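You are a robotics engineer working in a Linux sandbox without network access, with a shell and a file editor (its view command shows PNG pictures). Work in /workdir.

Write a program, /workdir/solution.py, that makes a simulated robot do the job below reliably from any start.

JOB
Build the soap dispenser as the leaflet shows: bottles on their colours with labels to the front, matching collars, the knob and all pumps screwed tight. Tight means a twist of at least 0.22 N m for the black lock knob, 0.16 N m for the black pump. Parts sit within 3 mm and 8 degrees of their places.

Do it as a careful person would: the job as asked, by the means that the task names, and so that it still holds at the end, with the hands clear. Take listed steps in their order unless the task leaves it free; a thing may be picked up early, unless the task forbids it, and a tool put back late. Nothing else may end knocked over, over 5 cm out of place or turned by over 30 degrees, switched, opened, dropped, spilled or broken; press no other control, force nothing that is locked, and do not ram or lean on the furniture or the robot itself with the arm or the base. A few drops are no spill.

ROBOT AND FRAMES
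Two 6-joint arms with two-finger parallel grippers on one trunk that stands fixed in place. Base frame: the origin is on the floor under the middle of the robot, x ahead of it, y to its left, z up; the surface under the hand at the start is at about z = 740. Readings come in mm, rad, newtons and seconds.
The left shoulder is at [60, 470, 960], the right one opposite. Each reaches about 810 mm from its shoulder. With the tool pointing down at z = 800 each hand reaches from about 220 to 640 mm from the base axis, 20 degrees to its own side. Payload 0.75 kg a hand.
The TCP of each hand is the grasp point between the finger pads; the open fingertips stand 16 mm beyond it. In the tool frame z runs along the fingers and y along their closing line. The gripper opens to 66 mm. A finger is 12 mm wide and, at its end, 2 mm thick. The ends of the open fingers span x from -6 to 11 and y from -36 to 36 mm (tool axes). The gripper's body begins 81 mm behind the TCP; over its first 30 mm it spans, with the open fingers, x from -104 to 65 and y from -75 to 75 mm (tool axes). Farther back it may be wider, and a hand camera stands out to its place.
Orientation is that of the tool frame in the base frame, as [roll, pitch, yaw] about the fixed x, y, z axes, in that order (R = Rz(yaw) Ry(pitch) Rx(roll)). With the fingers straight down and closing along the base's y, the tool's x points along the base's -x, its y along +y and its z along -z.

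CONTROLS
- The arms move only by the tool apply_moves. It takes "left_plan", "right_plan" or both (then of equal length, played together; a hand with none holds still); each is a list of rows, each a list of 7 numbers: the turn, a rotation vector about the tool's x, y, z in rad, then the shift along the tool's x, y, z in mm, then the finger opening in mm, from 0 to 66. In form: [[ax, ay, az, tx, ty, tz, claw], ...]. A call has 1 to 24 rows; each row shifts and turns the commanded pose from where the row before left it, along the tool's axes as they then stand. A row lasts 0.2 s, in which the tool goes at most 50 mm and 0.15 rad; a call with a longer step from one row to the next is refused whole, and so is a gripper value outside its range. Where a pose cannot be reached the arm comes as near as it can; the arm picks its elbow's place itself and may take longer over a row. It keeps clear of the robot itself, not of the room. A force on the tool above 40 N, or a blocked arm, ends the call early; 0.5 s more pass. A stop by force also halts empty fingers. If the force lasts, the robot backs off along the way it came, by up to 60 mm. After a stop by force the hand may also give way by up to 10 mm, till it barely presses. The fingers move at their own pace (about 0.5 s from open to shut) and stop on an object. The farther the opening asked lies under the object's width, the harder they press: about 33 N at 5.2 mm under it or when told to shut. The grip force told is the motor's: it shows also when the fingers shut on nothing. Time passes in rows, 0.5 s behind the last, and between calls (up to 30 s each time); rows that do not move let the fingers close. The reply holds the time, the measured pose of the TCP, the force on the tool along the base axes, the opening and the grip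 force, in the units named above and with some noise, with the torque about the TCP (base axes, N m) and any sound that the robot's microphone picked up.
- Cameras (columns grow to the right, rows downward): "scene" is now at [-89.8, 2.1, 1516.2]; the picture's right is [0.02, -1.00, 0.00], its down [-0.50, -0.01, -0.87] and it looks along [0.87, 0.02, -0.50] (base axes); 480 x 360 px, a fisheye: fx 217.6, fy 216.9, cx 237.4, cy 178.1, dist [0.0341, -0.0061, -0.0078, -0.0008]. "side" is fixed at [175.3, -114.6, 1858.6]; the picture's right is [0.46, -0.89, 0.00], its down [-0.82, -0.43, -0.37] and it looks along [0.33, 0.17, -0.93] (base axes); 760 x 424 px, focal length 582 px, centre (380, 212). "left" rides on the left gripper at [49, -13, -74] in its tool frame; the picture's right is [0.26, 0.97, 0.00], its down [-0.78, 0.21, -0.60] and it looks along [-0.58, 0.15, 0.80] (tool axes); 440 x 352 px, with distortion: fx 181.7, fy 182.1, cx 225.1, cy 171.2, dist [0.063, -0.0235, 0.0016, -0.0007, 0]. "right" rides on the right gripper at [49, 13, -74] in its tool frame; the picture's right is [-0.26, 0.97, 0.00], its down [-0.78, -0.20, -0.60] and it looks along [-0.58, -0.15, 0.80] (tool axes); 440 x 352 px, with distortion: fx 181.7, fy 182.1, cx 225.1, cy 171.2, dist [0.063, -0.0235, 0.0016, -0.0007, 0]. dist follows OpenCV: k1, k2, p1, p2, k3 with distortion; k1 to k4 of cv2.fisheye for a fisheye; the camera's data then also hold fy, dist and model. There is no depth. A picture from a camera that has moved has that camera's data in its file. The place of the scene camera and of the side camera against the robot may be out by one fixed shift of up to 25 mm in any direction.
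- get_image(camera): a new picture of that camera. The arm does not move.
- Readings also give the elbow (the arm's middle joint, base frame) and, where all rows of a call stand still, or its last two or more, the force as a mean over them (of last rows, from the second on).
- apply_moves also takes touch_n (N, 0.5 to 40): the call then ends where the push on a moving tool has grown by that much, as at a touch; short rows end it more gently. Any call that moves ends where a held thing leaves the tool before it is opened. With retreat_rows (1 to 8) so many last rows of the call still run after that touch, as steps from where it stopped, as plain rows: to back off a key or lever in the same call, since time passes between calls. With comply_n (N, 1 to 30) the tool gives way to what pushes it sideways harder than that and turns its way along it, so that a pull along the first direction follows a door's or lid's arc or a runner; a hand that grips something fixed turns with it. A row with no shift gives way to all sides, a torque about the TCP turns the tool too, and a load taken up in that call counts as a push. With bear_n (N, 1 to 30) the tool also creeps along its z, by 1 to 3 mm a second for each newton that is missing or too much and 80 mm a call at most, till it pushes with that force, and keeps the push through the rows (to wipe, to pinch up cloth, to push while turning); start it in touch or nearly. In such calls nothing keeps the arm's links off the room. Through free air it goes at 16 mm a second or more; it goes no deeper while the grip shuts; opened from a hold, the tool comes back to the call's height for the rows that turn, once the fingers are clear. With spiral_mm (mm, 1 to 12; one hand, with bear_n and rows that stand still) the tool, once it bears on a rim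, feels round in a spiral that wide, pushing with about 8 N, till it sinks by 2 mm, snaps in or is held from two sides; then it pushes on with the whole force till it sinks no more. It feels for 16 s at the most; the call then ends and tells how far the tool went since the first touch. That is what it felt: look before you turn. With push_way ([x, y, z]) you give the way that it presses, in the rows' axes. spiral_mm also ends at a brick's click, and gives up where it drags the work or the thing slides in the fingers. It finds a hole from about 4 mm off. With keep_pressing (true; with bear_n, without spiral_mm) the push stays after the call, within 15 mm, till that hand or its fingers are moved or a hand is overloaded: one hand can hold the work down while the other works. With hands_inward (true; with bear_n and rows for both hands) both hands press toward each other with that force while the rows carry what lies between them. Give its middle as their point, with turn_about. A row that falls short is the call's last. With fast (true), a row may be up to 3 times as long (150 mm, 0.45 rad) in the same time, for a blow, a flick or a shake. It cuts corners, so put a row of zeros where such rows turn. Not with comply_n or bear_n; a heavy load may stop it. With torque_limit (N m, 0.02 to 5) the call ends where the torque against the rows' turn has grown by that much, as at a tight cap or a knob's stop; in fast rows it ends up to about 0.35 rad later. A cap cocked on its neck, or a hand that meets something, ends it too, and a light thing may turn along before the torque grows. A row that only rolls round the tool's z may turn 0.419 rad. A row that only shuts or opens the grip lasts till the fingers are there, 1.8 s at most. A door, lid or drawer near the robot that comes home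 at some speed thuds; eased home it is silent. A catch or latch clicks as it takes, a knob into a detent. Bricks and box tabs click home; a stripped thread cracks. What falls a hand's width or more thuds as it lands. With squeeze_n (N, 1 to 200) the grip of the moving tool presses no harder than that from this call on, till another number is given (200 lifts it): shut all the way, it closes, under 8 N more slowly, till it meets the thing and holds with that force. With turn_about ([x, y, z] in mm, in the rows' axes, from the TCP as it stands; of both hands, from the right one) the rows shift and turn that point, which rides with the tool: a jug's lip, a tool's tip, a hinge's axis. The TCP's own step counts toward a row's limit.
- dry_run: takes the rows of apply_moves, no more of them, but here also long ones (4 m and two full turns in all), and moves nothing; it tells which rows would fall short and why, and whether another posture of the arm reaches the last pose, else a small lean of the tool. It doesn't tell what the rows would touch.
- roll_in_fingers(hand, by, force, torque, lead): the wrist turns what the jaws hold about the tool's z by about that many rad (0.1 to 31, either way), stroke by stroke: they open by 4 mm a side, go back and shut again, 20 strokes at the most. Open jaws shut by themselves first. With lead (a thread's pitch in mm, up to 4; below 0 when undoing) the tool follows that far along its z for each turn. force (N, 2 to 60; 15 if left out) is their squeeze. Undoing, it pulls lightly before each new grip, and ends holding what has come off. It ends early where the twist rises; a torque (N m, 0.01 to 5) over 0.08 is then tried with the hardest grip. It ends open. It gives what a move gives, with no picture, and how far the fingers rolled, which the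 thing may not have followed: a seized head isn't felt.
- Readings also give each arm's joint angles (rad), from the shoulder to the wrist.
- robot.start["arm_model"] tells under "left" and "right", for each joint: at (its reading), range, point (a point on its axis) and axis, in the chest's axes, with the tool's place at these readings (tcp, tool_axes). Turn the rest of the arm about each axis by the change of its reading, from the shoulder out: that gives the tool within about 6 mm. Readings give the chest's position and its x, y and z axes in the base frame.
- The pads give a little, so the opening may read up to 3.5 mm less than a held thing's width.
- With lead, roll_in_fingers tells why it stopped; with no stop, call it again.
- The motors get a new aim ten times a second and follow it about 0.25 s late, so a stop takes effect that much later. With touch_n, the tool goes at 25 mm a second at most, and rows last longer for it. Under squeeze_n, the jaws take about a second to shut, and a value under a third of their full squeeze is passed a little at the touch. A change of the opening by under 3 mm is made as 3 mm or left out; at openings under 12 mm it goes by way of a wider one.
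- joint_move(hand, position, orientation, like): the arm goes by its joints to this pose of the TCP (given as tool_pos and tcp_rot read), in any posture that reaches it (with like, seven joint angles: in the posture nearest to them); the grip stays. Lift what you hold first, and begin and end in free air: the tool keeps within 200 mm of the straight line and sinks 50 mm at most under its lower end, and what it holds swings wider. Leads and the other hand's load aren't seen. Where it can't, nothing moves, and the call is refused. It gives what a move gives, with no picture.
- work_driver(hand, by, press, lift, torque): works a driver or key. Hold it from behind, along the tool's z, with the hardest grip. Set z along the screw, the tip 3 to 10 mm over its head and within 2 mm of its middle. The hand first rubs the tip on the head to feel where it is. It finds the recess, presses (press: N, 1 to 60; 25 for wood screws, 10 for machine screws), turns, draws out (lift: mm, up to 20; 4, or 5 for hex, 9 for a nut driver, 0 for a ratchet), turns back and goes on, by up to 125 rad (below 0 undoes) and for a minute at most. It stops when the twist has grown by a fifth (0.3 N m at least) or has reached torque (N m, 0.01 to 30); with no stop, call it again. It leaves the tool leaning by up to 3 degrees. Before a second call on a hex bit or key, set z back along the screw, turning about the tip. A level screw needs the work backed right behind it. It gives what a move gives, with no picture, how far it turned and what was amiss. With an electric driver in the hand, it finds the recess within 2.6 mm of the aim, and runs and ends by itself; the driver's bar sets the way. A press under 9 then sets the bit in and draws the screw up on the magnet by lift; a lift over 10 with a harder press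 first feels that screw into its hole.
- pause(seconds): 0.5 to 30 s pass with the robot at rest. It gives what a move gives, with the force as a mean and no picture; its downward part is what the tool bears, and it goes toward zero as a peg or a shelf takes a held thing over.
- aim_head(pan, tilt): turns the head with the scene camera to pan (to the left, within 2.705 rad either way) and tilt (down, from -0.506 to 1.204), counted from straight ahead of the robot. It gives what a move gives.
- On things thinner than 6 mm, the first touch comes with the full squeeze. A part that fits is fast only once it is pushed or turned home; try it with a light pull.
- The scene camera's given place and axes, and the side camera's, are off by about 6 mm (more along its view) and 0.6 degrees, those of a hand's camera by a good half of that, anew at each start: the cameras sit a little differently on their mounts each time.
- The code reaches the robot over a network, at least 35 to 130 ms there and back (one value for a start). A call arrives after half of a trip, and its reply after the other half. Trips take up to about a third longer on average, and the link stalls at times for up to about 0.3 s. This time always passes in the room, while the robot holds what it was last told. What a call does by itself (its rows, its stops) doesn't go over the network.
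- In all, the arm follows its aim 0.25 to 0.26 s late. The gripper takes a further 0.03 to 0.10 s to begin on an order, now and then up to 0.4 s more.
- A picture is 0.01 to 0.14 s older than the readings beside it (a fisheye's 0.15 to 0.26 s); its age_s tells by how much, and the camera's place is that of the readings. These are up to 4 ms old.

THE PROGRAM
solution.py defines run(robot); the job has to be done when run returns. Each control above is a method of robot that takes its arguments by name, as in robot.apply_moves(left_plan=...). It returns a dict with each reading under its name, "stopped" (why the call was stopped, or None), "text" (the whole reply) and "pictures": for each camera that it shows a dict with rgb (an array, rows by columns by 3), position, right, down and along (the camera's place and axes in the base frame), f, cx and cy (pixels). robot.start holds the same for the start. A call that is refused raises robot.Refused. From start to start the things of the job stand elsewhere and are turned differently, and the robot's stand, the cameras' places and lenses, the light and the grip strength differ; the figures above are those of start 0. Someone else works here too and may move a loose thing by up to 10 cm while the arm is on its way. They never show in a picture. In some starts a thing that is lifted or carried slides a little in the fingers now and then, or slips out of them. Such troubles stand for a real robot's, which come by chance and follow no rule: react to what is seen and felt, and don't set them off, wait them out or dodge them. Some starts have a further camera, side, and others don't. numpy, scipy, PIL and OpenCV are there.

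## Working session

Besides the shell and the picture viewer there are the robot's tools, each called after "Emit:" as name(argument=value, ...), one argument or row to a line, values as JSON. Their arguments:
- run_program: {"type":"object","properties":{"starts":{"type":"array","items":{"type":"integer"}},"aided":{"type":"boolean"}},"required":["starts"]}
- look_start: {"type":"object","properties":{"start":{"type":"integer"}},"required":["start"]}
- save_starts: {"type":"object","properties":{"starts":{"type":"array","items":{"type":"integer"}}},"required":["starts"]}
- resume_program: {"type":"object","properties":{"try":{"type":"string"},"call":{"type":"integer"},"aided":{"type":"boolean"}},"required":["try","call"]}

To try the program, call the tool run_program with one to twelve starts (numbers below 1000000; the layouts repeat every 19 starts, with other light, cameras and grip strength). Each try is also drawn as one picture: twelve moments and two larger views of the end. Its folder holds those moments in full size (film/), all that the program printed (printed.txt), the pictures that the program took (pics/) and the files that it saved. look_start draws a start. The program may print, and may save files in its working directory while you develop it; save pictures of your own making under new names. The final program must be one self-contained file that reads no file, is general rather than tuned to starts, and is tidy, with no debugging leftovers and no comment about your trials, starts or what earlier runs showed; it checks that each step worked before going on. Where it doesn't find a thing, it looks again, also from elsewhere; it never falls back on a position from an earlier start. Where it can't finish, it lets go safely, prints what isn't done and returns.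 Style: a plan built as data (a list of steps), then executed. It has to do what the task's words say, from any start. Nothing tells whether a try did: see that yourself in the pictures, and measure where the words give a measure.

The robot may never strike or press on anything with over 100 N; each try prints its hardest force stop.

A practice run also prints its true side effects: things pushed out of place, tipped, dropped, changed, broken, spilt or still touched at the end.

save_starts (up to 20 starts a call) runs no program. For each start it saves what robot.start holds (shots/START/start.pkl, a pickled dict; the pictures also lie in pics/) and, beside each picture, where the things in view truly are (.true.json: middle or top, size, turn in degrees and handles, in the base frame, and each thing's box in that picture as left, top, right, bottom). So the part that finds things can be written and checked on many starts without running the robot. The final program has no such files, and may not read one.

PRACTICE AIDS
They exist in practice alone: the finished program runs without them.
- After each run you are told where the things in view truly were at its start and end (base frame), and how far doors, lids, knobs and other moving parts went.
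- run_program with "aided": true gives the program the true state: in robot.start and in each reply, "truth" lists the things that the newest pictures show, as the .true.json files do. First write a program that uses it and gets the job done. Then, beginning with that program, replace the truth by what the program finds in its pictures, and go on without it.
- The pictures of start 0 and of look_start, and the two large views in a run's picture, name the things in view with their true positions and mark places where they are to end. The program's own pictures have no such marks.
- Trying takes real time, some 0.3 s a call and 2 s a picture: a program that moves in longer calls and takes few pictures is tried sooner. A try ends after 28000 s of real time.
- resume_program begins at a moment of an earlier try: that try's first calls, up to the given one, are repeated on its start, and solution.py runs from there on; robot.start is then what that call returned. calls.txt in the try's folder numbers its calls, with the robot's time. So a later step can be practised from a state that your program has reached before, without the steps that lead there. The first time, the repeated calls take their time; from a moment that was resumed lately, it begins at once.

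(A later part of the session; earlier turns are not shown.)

```bash
cd /workdir; wc -l src/*.py; cat src/10_math.py src/20_motion.py
```

```text
  165 src/10_math.py
  205 src/20_motion.py
  187 src/30_shapes.py
  107 src/40_belief.py
  300 src/50_vision.py
  166 src/55_search.py
  211 src/60_planning.py
  144 src/70_cell.py
  277 src/80_steps.py
   82 src/90_run.py
 1844 total
import copy
from collections import namedtuple

import cv2
import numpy as np
from scipy.spatial.transform import Rotation

# ---------------------------------------------------------------- geometry

UP = np.array([0.0, 0.0, 1.0])
SIDE = {"left": -1, "right": 1}
UPPER_ARM, FOREARM, HAND = np.array([60.0, 0.0, 300.0]), 300.0, 199.7
JOINT_LOW = np.array([-2.9, -1.7, 0.33, -2.3, 0.22, -2.92])
JOINT_HIGH = np.array([2.9, 1.16, 2.90, 2.3, 2.10, 2.92])


class Trouble(Exception):
    """A step did not come off as planned."""


def rx(a):
    c, s = np.cos(a), np.sin(a)
    return np.array([[1.0, 0, 0], [0, c, -s], [0, s, c]])


def ry(a):
    c, s = np.cos(a), np.sin(a)
    return np.array([[c, 0, s], [0, 1.0, 0], [-s, 0, c]])


def rz(a):
    c, s = np.cos(a), np.sin(a)
    return np.array([[c, -s, 0], [s, c, 0], [0, 0, 1.0]])


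def turned(vector):
    return cv2.Rodrigues(np.asarray(vector, float))[0]


def turn_of(R):
    return Rotation.from_matrix(R).as_rotvec()


def wrap(a):
    return (a + np.pi) % (2 * np.pi) - np.pi


def norm(v):
    return np.linalg.norm(v, axis=-1)


def unit(v):
    v = np.asarray(v, float)
    return v / (norm(v)[..., None] + 1e-12)


def frame(R=None, p=(0, 0, 0)):
    T = np.eye(4)
    if R is not None:
        T[:3, :3] = R
    T[:3, 3] = p
    return T


def inverse(T):
    return frame(T[:3, :3].T, -T[:3, :3].T @ T[:3, 3])


def apply(T, points):
    return np.asarray(points, float) @ T[:3, :3].T + T[:3, 3]


def apply_each(poses, points):
    return points @ np.swapaxes(poses[..., :3, :3], -1, -2) + poses[..., None, :3, 3]


def shifted(T, by):
    T = T.copy()
    T[..., :3, 3] += by
    return T


def lifted(T, by):
    return shifted(T, UP * by)


def backed(T, by):
    """A tool pose drawn back along the fingers."""
    return shifted(T, -by * T[..., :3, 2])


def spun(T, centre, angle):
    """A pose turned about the upright axis through centre."""
    return frame(rz(angle), centre - rz(angle) @ centre) @ T


def apart(A, B):
    """The distance and the angle between two poses."""
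    return norm(A[:3, 3] - B[:3, 3]), norm(turn_of(A[:3, :3].T @ B[:3, :3]))


def nudge(v):
    """The frame of a small turn v[:3] and shift v[3:]."""
    return frame(turned(v[:3]), v[3:])


def between(A, B, share):
    R = A[:3, :3] @ turned(share * turn_of(A[:3, :3].T @ B[:3, :3]))
    return frame(R, A[:3, 3] + share * (B[:3, 3] - A[:3, 3]))


def heading(T):
    return np.arctan2(T[1, 0], T[0, 0])


def pointing(yaw, lean=0.0):
    """Tool axes: the fingers point down, leaning toward the direction yaw, where the camera looks."""
    return rz(yaw) @ ry(np.pi - lean)


def shoulder(side):
    return np.array([60.0, -470.0 * SIDE[side], 960.0])


def arm_frames(side, q):
    """The elbow, the tool's frame, and the axis of each joint with a point on it."""
    s, base = SIDE[side], shoulder(side)
    R1 = rz(s * q[0])
    R2 = R1 @ ry(q[1])
    elbow = base + R2 @ UPPER_ARM
    R3 = R2 @ ry(q[2])
    wrist = elbow + FOREARM * R3[:, 2]
    R4 = R3 @ rz(s * q[3])
    R6 = R4 @ ry(q[4]) @ rz(s * q[5])
    axes = np.array([s * UP, R1[:, 1], R1[:, 1], s * R3[:, 2], R4[:, 1], s * R6[:, 2]])
    return frame(R6, wrist + HAND * R6[:, 2]), axes, np.array([base, base, elbow, wrist, wrist, wrist])


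def forward(side, q):
    return arm_frames(side, q)[0]


def joints_for(side, T):
    """Joint angles of tool poses, elbow up; a pose too far off gives a straight elbow."""
    s = SIDE[side]
    w = T[..., :3, 3] - HAND * T[..., :3, 2] - shoulder(side)
    bearing, radius = np.arctan2(w[..., 1], w[..., 0]), norm(w[..., :2])
    upper, crank = norm(UPPER_ARM), np.arctan2(UPPER_ARM[0], UPPER_ARM[2])
    bend = np.arccos(np.clip((norm(w) ** 2 - upper ** 2 - FOREARM ** 2) / (2 * upper * FOREARM), -1, 1))
    lift = np.arctan2(radius, w[..., 2]) - np.arctan2(FOREARM * np.sin(bend), upper + FOREARM * np.cos(bend))
    out = np.stack([np.cos(bearing), np.sin(bearing), 0 * bearing], -1)
    cos, sin = np.cos(lift + bend)[..., None], np.sin(lift + bend)[..., None]
    M = np.stack([cos * out - sin * UP, out @ rz(-np.pi / 2), sin * out + cos * UP], -2) @ T[..., :3, :3]
    return np.stack([s * bearing, lift - crank, bend + crank, s * np.arctan2(M[..., 1, 2], M[..., 0, 2]),
                     np.arccos(np.clip(M[..., 2, 2], -1, 1)), s * np.arctan2(M[..., 2, 1], -M[..., 2, 0])], -1)


def within_reach(side, T):
    """Tool poses, drawn toward the shoulder as far as is needed to keep the elbow bent."""
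    w = T[..., :3, 3] - HAND * T[..., :3, 2] - shoulder(side)
    return shifted(T, -unit(w) * np.maximum(norm(w) - 598, 0)[..., None])


def within_limits(q):
    return bool(np.all(q > JOINT_LOW) and np.all(q < JOINT_HIGH))
# ---------------------------------------------------------------- motion

FRICTION = np.array([3.0, 12.0, 8.0, 3.0, 3.0, 2.5]) * 1e-3
DEAD_BAND = np.array([0.7, 0.9, 1.1, 2.0, 1.6, 2.0]) * 1e-3
OPEN = 66.0


class Link:
    """The robot's controls, keeping the newest readings."""

    def __init__(self, robot):
        self.robot, self.readings = robot, robot.start

    def call(self, control, **arguments):
        reply = getattr(self.robot, control)(**arguments)
        if "left_tool_pos" in reply:
            self.readings = reply
        return reply


class Arm:
    """One arm. Poses are true ones: the readings, corrected by the joint offsets that the pictures give."""

    def __init__(self, link, side, belief):
        self.link, self.side = link, side
        self.hand, self.camera = Calibration(belief, side, self.read_joints), Camera(belief)
        self.camera.mount(link.readings["pictures"][side], HAND_CAMERA_DOUBT, self.hand)
        self.command, self.claw, self.parked, self.shunned = self.read_pose(), OPEN, False, []
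        self.slide = np.array([-FRICTION, FRICTION])

    def offsets(self):
        return self.hand.offsets()

    def reading(self, name):
        return self.link.readings[f"{self.side}_{name}"]

    def read_pose(self):
        return frame(Rotation.from_euler("xyz", self.reading("tcp_rot")).as_matrix(), self.reading("tool_pos"))

    def read_joints(self):
        return joints_for(self.side, self.read_pose())

    def joints(self):
        return self.read_joints() + self.offsets()

    def pose(self):
        return forward(self.side, self.joints())

    def width(self):
        return self.reading("grip_width")

    def lead(self):
        """How far the command of each joint is ahead of the joint."""
        return joints_for(self.side, self.command) - self.read_joints()

    def commands_for(self, path):
        """Commanded poses that take the joints along path, each led by its friction in the way it goes."""
        anchor, commands = self.joints(), []
        lead = np.clip(self.lead(), *np.array([[0.7, 0.3], [0.3, 0.7]]) @ self.slide)
        for q in path:
            going = np.abs(q - anchor) > DEAD_BAND
            lead = np.where(going, np.where(q > anchor, self.slide[1], self.slide[0]), lead)
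            anchor = np.where(going, q, anchor)
            aim = anchor + lead - self.offsets()
            aim[2] = max(aim[2], 0.27)
            commands.append(forward(self.side, aim))
        return commands

    def rows_for(self, commands):
        rows, last = [], self.command
        for goal in commands:
            step = inverse(last) @ goal
            turn = turn_of(step[:3, :3])
            if norm(step[:3, 3]) < 1e-3 and norm(turn[:2]) < 1e-5:
                count = int(abs(turn[2]) / 0.41) + 1
                rows += [[0.0, 0.0, float(turn[2]) / count, 0.0, 0.0, 0.0, self.claw]] * count
            else:
                count = int(max(norm(step[:3, 3]) / 48, norm(turn) / 0.145)) + 1
                poses = [between(last, goal, k / count) for k in range(count + 1)]
                steps = [inverse(a) @ b for a, b in zip(poses, poses[1:])]
                rows += [[*turn_of(step[:3, :3]).tolist(), *step[:3, 3].tolist(), self.claw] for step in steps]
            last = goal
        return rows

    def account(self, rows, reply):
        """Keeps track of the commanded pose after a call."""
        if reply["stopped"] or "out of reach" in reply["text"]:
            self.command = self.read_pose()
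            return False
        for row in rows:
            self.command = self.command @ nudge(np.array(row[:6]))
        return True

    def send(self, rows, **options):
        """Runs rows; tells whether all of them ran."""
        for k in range(0, len(rows), 24):
            reply = self.link.call("apply_moves", **{f"{self.side}_plan": rows[k:k + 24]}, **options)
            if not self.account(rows[k:k + 24], reply):
                return False
        return True

    def learn_friction(self, before):
        """After a move in free air: notes the lead at which each joint slid, or did not yet."""
        moved, lead = self.read_joints() - before, self.lead()
        for j in range(6):
            low, high = self.slide[:, j]
            if abs(moved[j]) > 0.06:
                change = 0.6 * (lead[j] - (high if moved[j] > 0 else low))
                low, high = low + change, high + change
            elif moved[j] > 2 * DEAD_BAND[j]:
                low, high = low + 0.4 * (lead[j] - high), lead[j]
            elif moved[j] < -2 * DEAD_BAND[j]:
                low, high = lead[j], high + 0.4 * (lead[j] - low)
            low, high = min(low, lead[j]), max(high, lead[j])
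            spare = (high - low) - np.clip(high - low, 0.6 * FRICTION[j], 4 * FRICTION[j])
            if lead[j] > (low + high) / 2:
                low += spare
            else:
                high -= spare
            self.slide[:, j] = low, high

    def follow(self, path, free=True, **options):
        before = self.read_joints()
        done = self.send(self.rows_for(self.commands_for(path)), **options)
        if done and free:
            self.learn_friction(before)
        return done

    def line(self, goal, speed=30.0, start=None):
        """Joint path of a straight move, eased at both ends; speed in mm a row."""
        start = self.pose() if start is None else start
        step = inverse(start) @ goal
        size = max(norm(step[:3, 3]) / speed, norm(turn_of(step[:3, :3])) / min(0.11, speed / 200))
        count = int(np.ceil(1.3 * size)) + (size > 0.25)
        shares = np.arange(1, max(count, 1) + 1) / max(count, 1)
        shares = 0.4 * shares + 0.3 * (1 - np.cos(np.pi * shares))
        return [joints_for(self.side, between(start, goal, share)) for share in shares]

    def go(self, goal, speed=30.0, free=True, **options):
        return self.follow(self.line(goal, speed), free, **options)

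    def level(self, point):
        return apply(self.pose(), point)[2]

    def dipped(self, q, point, level):
        """Joint angles q with the shoulder alone turned, so that a point of the tool comes to a level."""
        q = q.copy()
        for _ in range(2):
            pose, axes, points = arm_frames(self.side, q)
            spot = apply(pose, point)
            q[1] += (level - spot[2]) / np.cross(axes[1], spot - points[1])[2]
        return q

    def dip(self, point, level):
        """Raises or lowers the hand by the shoulder alone: friction cannot bend that arc, and it presses but lightly."""
        count = int(abs(level - self.level(point)) / 4) + 1
        return self.follow(np.linspace(self.joints(), self.dipped(self.joints(), point, level), count + 1)[1:], free=False)

    def trimmed(self, q, goal, point):
        """Joint angles near q that bring a point of the tool over its goal; the heavy joints move in jerks and are left alone."""
        pose, axes, points = arm_frames(self.side, q)
        weights, light = np.array([1, 1, 0.1, 30, 30, 120]), np.array([1, 0, 0, 1, 1, 1])
        effects = np.c_[np.cross(axes, apply(pose, point) - points), axes] * weights * light[:, None]
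        wanted = np.r_[apply(goal, point) - apply(pose, point), turn_of(goal[:3, :3] @ pose[:3, :3].T)] * weights
        return q + np.linalg.lstsq(effects.T, wanted, rcond=1e-3)[0]

    def miss(self, goal, point):
        """By how far, and by what angle, a point of the tool would miss its goal in a dip."""
        pose = forward(self.side, self.dipped(self.joints(), point, apply(goal, point)[2]))
        return norm(apply(goal, point) - apply(pose, point)), apart(pose, goal)[1]

    def settle(self, goal, point, within=0.8, above=0.0, slack=2.0):
        """Small corrections in free air until a point of the tool is at its goal, or a short dip above it."""
        level = apply(goal, point)[2]
        for attempt in range(6):
            off, turn = self.miss(goal, point)
            rise = self.level(point) - level - above
            high_enough = abs(rise) < slack * (1 + 0.2 * attempt)
            if off > 5 or turn > 0.03 or abs(rise) > 12:
                path = self.line(forward(self.side, self.dipped(joints_for(self.side, goal), point, level + above)), 15.0)
            elif off > within * (1 + 0.15 * attempt) or not high_enough:
                q = self.trimmed(self.dipped(self.joints(), point, level), goal, point)
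                path = [np.r_[q[0], self.joints()[1], q[2:]] if high_enough else self.dipped(q, point, level + above)]
            else:
                return True
            if not self.follow(path):
                break
        return False

    def grip(self, opening):
        self.claw = float(opening)
        for _ in range(3):
            if self.send([[0, 0, 0, 0, 0, 0, self.claw]]):
                break
        return self.width()

    def let_go(self, opening, retreat):
        """Takes the pressure off, opens the fingers and draws back along them."""
        self.go(self.pose(), free=False)
        self.grip(opening)
        self.go(within_reach(self.side, backed(self.pose(), retreat)), 20.0)

    def twist_about(self, centre):
        """The torque on the tool about the upright axis through centre."""
        return self.reading("moment")[2] + np.cross(self.pose()[:3, 3] - centre, self.reading("wrist_force"))[2] / 1000
```

```bash
cd /workdir; cat src/30_shapes.py src/40_belief.py
```

```text
# ---------------------------------------------------------------- shapes (mm, each in its own frame)

TABLE = 740.0
COLOURS = ("orange", "green", "blue")
BOTTLES, COLLARS = ([f"{colour} {part}" for colour in COLOURS] for part in ("bottle", "collar"))
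TINTS = (*COLOURS, "black", "white", "wood", "metal", "shade")
METAL = TINTS.index("metal")
POCKET_X = {"orange": -85.0, "green": 0.0, "blue": 85.0}
POCKET_Y, POST_Y = -16.0, 40.0
FLOOR, WALL_TOP, SHOULDERS, PLATE_TOP, NECK_TOP, STUD_TOP = 10.0, 24.0, 110.0, 114.0, 137.0, 128.0
PLATFORM_EDGE = 180.0
RACK_HOLES, RACK_TOP, REST_TOP = (-74.0, 0.0, 74.0), 108.0, 14.0


class Solid:
    """A box or an upright rod. Holes are (x, y, radius); a traced solid's outline is sought in pictures."""

    def __init__(self, tint, x, y, z, is_rod=False, bevel=0.0, holes=(), traced=True, pitch=0.0):
        spans = np.array([x, y, z], float)
        self.tint, self.is_rod, self.bevel, self.traced = tint, is_rod, bevel, traced
        self.half = (spans[:, 1] - spans[:, 0]) / 2
        self.frame = frame(rx(pitch), spans.mean(1))
        self.holes = [(np.array(hole[:2]) - spans.mean(1)[:2], hole[2]) for hole in holes]

    def rim(self, corners, height, facing):
        """Edges round a prism: both ends, and the normals of the two faces that meet there."""
        corners = np.c_[corners, np.zeros(len(corners))]
        ends = np.roll(corners, -1, 0)
        sides = facing * unit(np.cross(ends - corners, UP))
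        edges = [(a + up * height * UP, b + up * height * UP, n, up * UP)
                 for up in (-1, 1) for a, b, n in zip(corners, ends, sides)]
        if facing > 0 and height > 0.5:
            edges += [(a - height * UP, a + height * UP, n, m) for a, n, m in zip(corners, sides, np.roll(sides, 1, 0))]
        return edges

    def edge_samples(self):
        """Rows of point, tangent, two face normals and bevel."""
        core = self.half - self.bevel
        corners = circle(core[0]) if self.is_rod else np.array([[1, 1], [-1, 1], [-1, -1], [1, -1]]) * core[:2]
        edges = [(*edge, self.bevel) for edge in self.rim(corners, core[2], 1)]
        for centre, radius in self.holes:
            edges += [(*edge, 0.0) for edge in self.rim(centre + circle(radius), self.half[2], -1)]
        R, rows = self.frame[:3, :3], []
        for a, b, first, second, bevel in edges:
            count = int(np.clip(norm(b - a) / 2.5, 1, 10 if self.is_rod else 50))
            rows += [[*apply(self.frame, a + (b - a) * (k + 0.5) / count), *R @ (b - a) / count,
                      *R @ first, *R @ second, bevel] for k in range(count)]
        return np.array(rows)

    def skin(self):
        """Points on the solid's sides."""
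        levels = np.linspace(-self.half[2], self.half[2], int(self.half[2] / 8) + 2)
        if self.is_rod:
            ring = circle(self.half[0], 10 if self.half[0] > 4 else 3)
        else:
            xs, ys = (np.linspace(-half, half, int(half / 9) + 2) for half in self.half[:2])
            ring = [(x, y) for x in xs for y in ys if x in xs[[0, -1]] or y in ys[[0, -1]]]
        return apply(self.frame, [(*point, z) for point in ring for z in levels])


def circle(radius, count=40):
    angles = np.arange(count) * 2 * np.pi / count
    return radius * np.c_[np.cos(angles), np.sin(angles)]


def about(middle, half):
    return middle - half, middle + half


def rod(tint, radius, z, at=(0, 0), **more):
    return Solid(tint, about(at[0], radius), about(at[1], radius), z, is_rod=True, **more)


class Shape:
    def __init__(self, solids):
        self.solids, self.tints = solids, np.array([TINTS.index(solid.tint or "metal") for solid in solids])
        traced = [(k, solid.edge_samples()) for k, solid in enumerate(solids) if solid.traced]
        self.edges = np.vstack([rows for _, rows in traced] or [np.zeros((0, 13))])
        self.owner = np.array([k for k, rows in traced for _ in rows], int)
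        self.skin = np.vstack([solid.skin() for solid in solids if solid.half.min() > 0.5])

    def outline(self, eye):
        """The edge samples that form outlines as seen from eye: points, tangents, outward ways, solids."""
        sight = eye - self.edges[:, :3]
        chosen = (np.sum(self.edges[:, 6:9] * sight, 1) > 0) != (np.sum(self.edges[:, 9:12] * sight, 1) > 0)
        edges = self.edges[chosen]
        outward = unit(np.cross(edges[:, 3:6], sight[chosen]))
        outward *= np.sign(np.sum(outward * (edges[:, 6:9] + edges[:, 9:12]), 1))[:, None]
        return edges[:, :3] + edges[:, 12:] * outward, edges[:, 3:6], outward, self.owner[chosen]


def faced(tint, x, y, z, side_tint=None, **more):
    """A solid of which only the top face is traced."""
    return [Solid(side_tint, x, y, (z[0], z[1] - 0.1), traced=False, **more), Solid(tint, x, y, (z[1] - 0.1, z[1]), **more)]


def stand_shape():
    solids = [Solid("metal", (-130, 130), (-55, 55), (0, FLOOR), traced=False),
              rod("metal", 7, (FLOOR, SHOULDERS), (0, POST_Y), traced=False),
              rod("metal", 4, (SHOULDERS, STUD_TOP), (0, POST_Y), traced=False)]
    for colour, x in POCKET_X.items():
        solids.append(Solid(colour, about(x, 23.2), about(POCKET_Y, 23.2), (FLOOR, FLOOR + 0.4)))
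        for side in (-28.25, 28.25):
            solids += faced("metal", about(x + side, 1.5), about(POCKET_Y, 29.75), (FLOOR, WALL_TOP), "metal")
            solids += faced("metal", about(x, 29.75), about(POCKET_Y + side, 1.5), (FLOOR, WALL_TOP), "metal")
    return Shape(solids)


def bottle_shape(colour, *label):
    return Shape([Solid(colour, (-26, 26), (-26, 26), (0, 100), bevel=3.2),
                  rod(colour, 11.8, (100, 127), bevel=0.8), rod("shade", 9.75, (127, 127.1)), *label])


SHAPES = {
    "stand": stand_shape(),
    "plate": Shape(faced("metal", (-119.6, 119.6), (-26.7, 26.7), (0, 4), holes=[(x, 0, 13.2) for x in POCKET_X.values()])
                   + faced("metal", (-15.9, 15.9), (26.7, 69.8), (0, 4), holes=[(0, POST_Y - POCKET_Y, 5)])),
    "rest": Shape([*(Solid("wood", about(x, 8), (-35, 35), (0, REST_TOP - 0.5), traced=False) for x in (-52, 52)),
                   Solid("wood", (-44, 44), (-12, 12), (0, 8), traced=False)]),
    "knob": Shape([rod("black", 14, (0, 18.2), bevel=2.2)]),
    "pump": Shape([rod("black", 16.4, (-0.2, 18.8), bevel=2.2), rod("black", 11.5, (32.7, 44), bevel=1.2),
                   Solid("black", (-4.2, 4.2), (-34, 0), (36.5, 43), bevel=1.5), rod("metal", 4.5, (18, 32), traced=False),
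                   rod("white", 5.5, (-23, 0)), rod("white", 2.5, (-94, -23))]),
    "rack": Shape([Solid("wood", (-110, 110), (-22, 22), (96, RACK_TOP), bevel=1.0),
                   Solid("wood", (-110, 110), (-35, 35), (0, 8.5), bevel=1.5),
                   Solid("wood", (-110, -102), (-22, 22), (8, 96)), Solid("wood", (102, 110), (-22, 22), (8, 96))]),
    "leaflet": Shape([Solid("white", (-210, 210), about(-29, 1), about(132.5, 148.5), pitch=-0.47),
                      Solid("white", (-200, 200), (-20, 96), (0, 100), traced=False)]),
    "room": Shape([Solid("black", (-300, PLATFORM_EDGE), (-620, 620), (770, 828), traced=False)]),
    "wall": Shape([Solid(None, (-300, 1000), (0, 200), (TABLE, 1600), traced=False)]),
    **{f"{colour} bottle": bottle_shape(colour) for colour in COLOURS},
    **{f"{colour} collar": Shape([rod(colour, 19.8, (0.2, 8.8), holes=[(0, 0, 12.7)])]) for colour in COLOURS},
}
LABELLED = {f"{colour} bottle": bottle_shape(colour, Solid("white", (-20, 20), (-26.3, -26), (28, 84.5))) for colour in COLOURS}


class Scenery:
    """The solids of the known things at their places, for casting rays and measuring clearance."""

    def __init__(self, things):
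        things = [thing for thing in things if thing.known]
        self.solids = [solid for thing in things for solid in thing.shape.solids]
        self.frames = np.vstack([thing.pose() @ [solid.frame for solid in thing.shape.solids] for thing in things])
        self.half = np.array([solid.half for solid in self.solids])
        self.is_rod = np.array([solid.is_rod for solid in self.solids])
        self.tints = np.concatenate([*(thing.shape.tints for thing in things), [METAL]])
        counts = np.cumsum([0] + [len(thing.shape.solids) for thing in things])
        self.first = dict(zip(things, counts))

    def first_hits(self, eye, targets):
        """For the ray from eye through each target, the index of the solid that it meets first (or -1) and how far off."""
        ways, nearest, hits = unit(targets - eye), np.full(len(targets), np.inf), np.full(len(targets), -1)
        for k, solid in enumerate(self.solids):
            R, centre = self.frames[k, :3, :3], self.frames[k, :3, 3]
            near = np.flatnonzero(norm(centre - eye) ** 2 - np.maximum(ways @ (centre - eye), 0) ** 2 < solid.half @ solid.half)
            if not len(near):
                continue
            origin, way, half = (eye - centre) @ R, ways[near] @ R + 1e-12, solid.half - 0.3 * solid.bevel
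            low, high = (-np.sign(way) * half - origin) / way, (np.sign(way) * half - origin) / way
            enter, leave = low.max(1), high.min(1)
            if solid.is_rod:
                a, b = np.sum(way[:, :2] ** 2, 1), way[:, :2] @ origin[:2]
                root = np.sqrt(np.maximum(b * b - a * (origin[:2] @ origin[:2] - half[0] ** 2), 0))
                enter, leave = np.maximum(enter, (-b - root) / a), np.minimum(leave, (-b + root) / a)
            met = (enter < leave) & (enter > 0) & (enter < nearest[near])
            for middle, radius in solid.holes:
                met &= np.max([norm(origin[:2] + way[:, :2] * t[:, None] - middle) for t in (enter, leave)], 0) > radius
            nearest[near[met]], hits[near[met]] = enter[met], k
        return hits, nearest

    def gaps(self, points, radii=0.0, cap=30.0, floor=TABLE):
        """How far balls are from the nearest solid or the table, up to cap."""
        radii = np.broadcast_to(radii, points.shape[:-1]).ravel()
        flat = points.reshape(-1, 3)
        gaps = np.minimum(flat[:, 2] - floor - radii, cap)
        low, high = (flat - radii[:, None]).min(0), (flat + radii[:, None]).max(0)
        extent = np.einsum("kij,kj->ki", np.abs(self.frames[:, :3, :3]), self.half) + cap
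        centres = self.frames[:, :3, 3]
        for k in np.flatnonzero(np.all((centres - extent < high) & (centres + extent > low), 1) & (self.half.min(1) > 0.5)):
            near = np.flatnonzero(flat[:, 2] - radii < centres[k, 2] + extent[k, 2])
            beyond = np.abs((flat[near] - centres[k]) @ self.frames[k, :3, :3])
            if self.is_rod[k]:
                beyond[:, 0], beyond[:, 1] = np.hypot(beyond[:, 0], beyond[:, 1]), -1e3
            beyond -= self.half[k]
            gaps[near] = np.minimum(gaps[near], norm(np.maximum(beyond, 0)) + np.minimum(beyond.max(1), 0) - radii[near])
        return gaps.reshape(points.shape[:-1])

# ---------------------------------------------------------------- what is known, and how well

# Doubts about a pose: turns about, then shifts along, the axes of what carries it.
SURE = np.zeros(6)
STANDING = np.array([0.001, 0.001, 0.15, 8.0, 8.0, 0.2])
LYING = np.array([0.15, 0.15, 0.15, 8.0, 8.0, 3.0])
SEATED = np.array([0.006, 0.006, 0.012, 0.4, 0.4, 0.2])
SET_DOWN = np.array([0.012, 0.012, 0.03, 0.8, 0.8, 1.0])
PERCHED = np.array([0.03, 0.03, 0.2, 1.5, 1.5, 2.0])
GRIPPED = np.array([0.03, 0.08, 0.04, 2.0, 0.7, 2.0])
TURNED = np.array([0.008, 0.008, 0.2, 0.5, 0.5, 0.6])
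JOSTLED = np.array([0.0, 0.0, 0.005, 0.7, 0.7, 0.0])
JOINT_DOUBT = np.radians([1.5, 1.0, 1.0, 2.5, 2.0, 2.5])
POSTURE_DOUBT = np.radians([0.07, 0.07, 0.07, 0.12, 0.12, 0.12])
HAND_CAMERA_DOUBT = np.array([0.006, 0.006, 0.006, 6.0, 4.0, 7.0])
SCENE_CAMERA_DOUBT = np.array([0.011, 0.011, 0.011, 15.0, 15.0, 17.0])


class Belief:
    """Corrections to the joints, the cameras and the things' poses, with their joint covariance."""

    def __init__(self):
        self.state, self.spread = np.zeros(0), np.zeros((0, 0))

    def add(self, doubt):
        part = slice(len(self.state), len(self.state) + len(doubt))
        self.state, self.spread = np.pad(self.state, (0, len(doubt))), np.pad(self.spread, (0, len(doubt)))
        self.fade(part, 0.0, doubt)
        return part

    def saved(self):
        return self.state.copy(), self.spread.copy()

    def restore(self, saved):
        self.state, self.spread = saved[0].copy(), saved[1].copy()

    def fade(self, part, keep, doubt):
        """Keeps a share of a part's corrections and adds fresh doubt."""
        self.state[part] *= keep
        self.spread[part, :] *= keep
        self.spread[:, part] *= keep
        self.spread[part, part] += np.diag(np.square(doubt))


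class Calibration:
    """An arm's true frame: the read joints with a lasting offset and one that changes with the posture."""

    def __init__(self, belief, side, read_joints):
        self.belief, self.side, self.read_joints = belief, side, read_joints
        self.lasting, self.passing = belief.add(JOINT_DOUBT), belief.add(POSTURE_DOUBT)
        self.posture = np.zeros(6)

    def offsets(self):
        return self.belief.state[self.lasting] + self.belief.state[self.passing]

    def note_posture(self):
        keep = np.exp(-norm(self.read_joints() - self.posture) / 1.2)
        self.belief.fade(self.passing, keep, POSTURE_DOUBT * np.sqrt(1 - keep ** 2))
        self.posture = self.read_joints()

    def place(self):
        """The pose, and its twist for each correction."""
        pose, axes, points = arm_frames(self.side, self.read_joints() + self.offsets())
        twists = np.zeros((6, len(self.belief.state)))
        twists[:, self.lasting] = twists[:, self.passing] = np.c_[axes, np.cross(points, axes)].T
        return pose, twists


class Thing:
    """Something with a pose, carried by the table (None), another thing or an arm's calibration."""

    def __init__(self, belief, kind):
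        self.belief, self.kind, self.shape, self.part = belief, kind, SHAPES.get(kind), belief.add(SURE)
        self.carrier, self.pivot, self.rest, self.known = None, np.eye(4), np.eye(4), False
        self.slack, self.fixed, self.astray, self.votes, self.turned = SURE, False, False, np.zeros(4), 0.0

    def put(self, pose, doubt, carrier=None):
        local = inverse(carrier.place()[0]) @ pose if carrier else pose
        self.pivot = frame(p=(0, 0, 0) if isinstance(carrier, Calibration) and self.shape else local[:3, 3])
        self.carrier, self.rest, self.known = carrier, inverse(self.pivot) @ local, True
        self.slack, self.astray = doubt, False
        self.belief.fade(self.part, 0.0, doubt)

    def doubt(self, more):
        self.belief.fade(self.part, 1.0, more)

    def place(self):
        base, twists = self.carrier.place() if self.carrier else (np.eye(4), np.zeros((6, len(self.belief.state))))
        moved = base @ self.pivot @ nudge(self.belief.state[self.part])
        axes = base[:3, :3].T
        twists[:, self.part] = np.r_[np.c_[axes, np.cross(moved[:3, 3], axes)], np.c_[0 * axes, axes]].T
        return moved @ self.rest, twists

    def pose(self):
        return self.place()[0]


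class Camera(Thing):
    def __init__(self, belief):
        super().__init__(belief, "camera")
        self.greys, self.mounted, self.last_open_view = [], False, None

    def mount(self, picture, doubt, hand=None):
        axes = Rotation.from_matrix(np.transpose([picture[name] for name in ("right", "down", "along")])).as_matrix()
        self.put(frame(axes, picture["position"]), doubt, hand)
```

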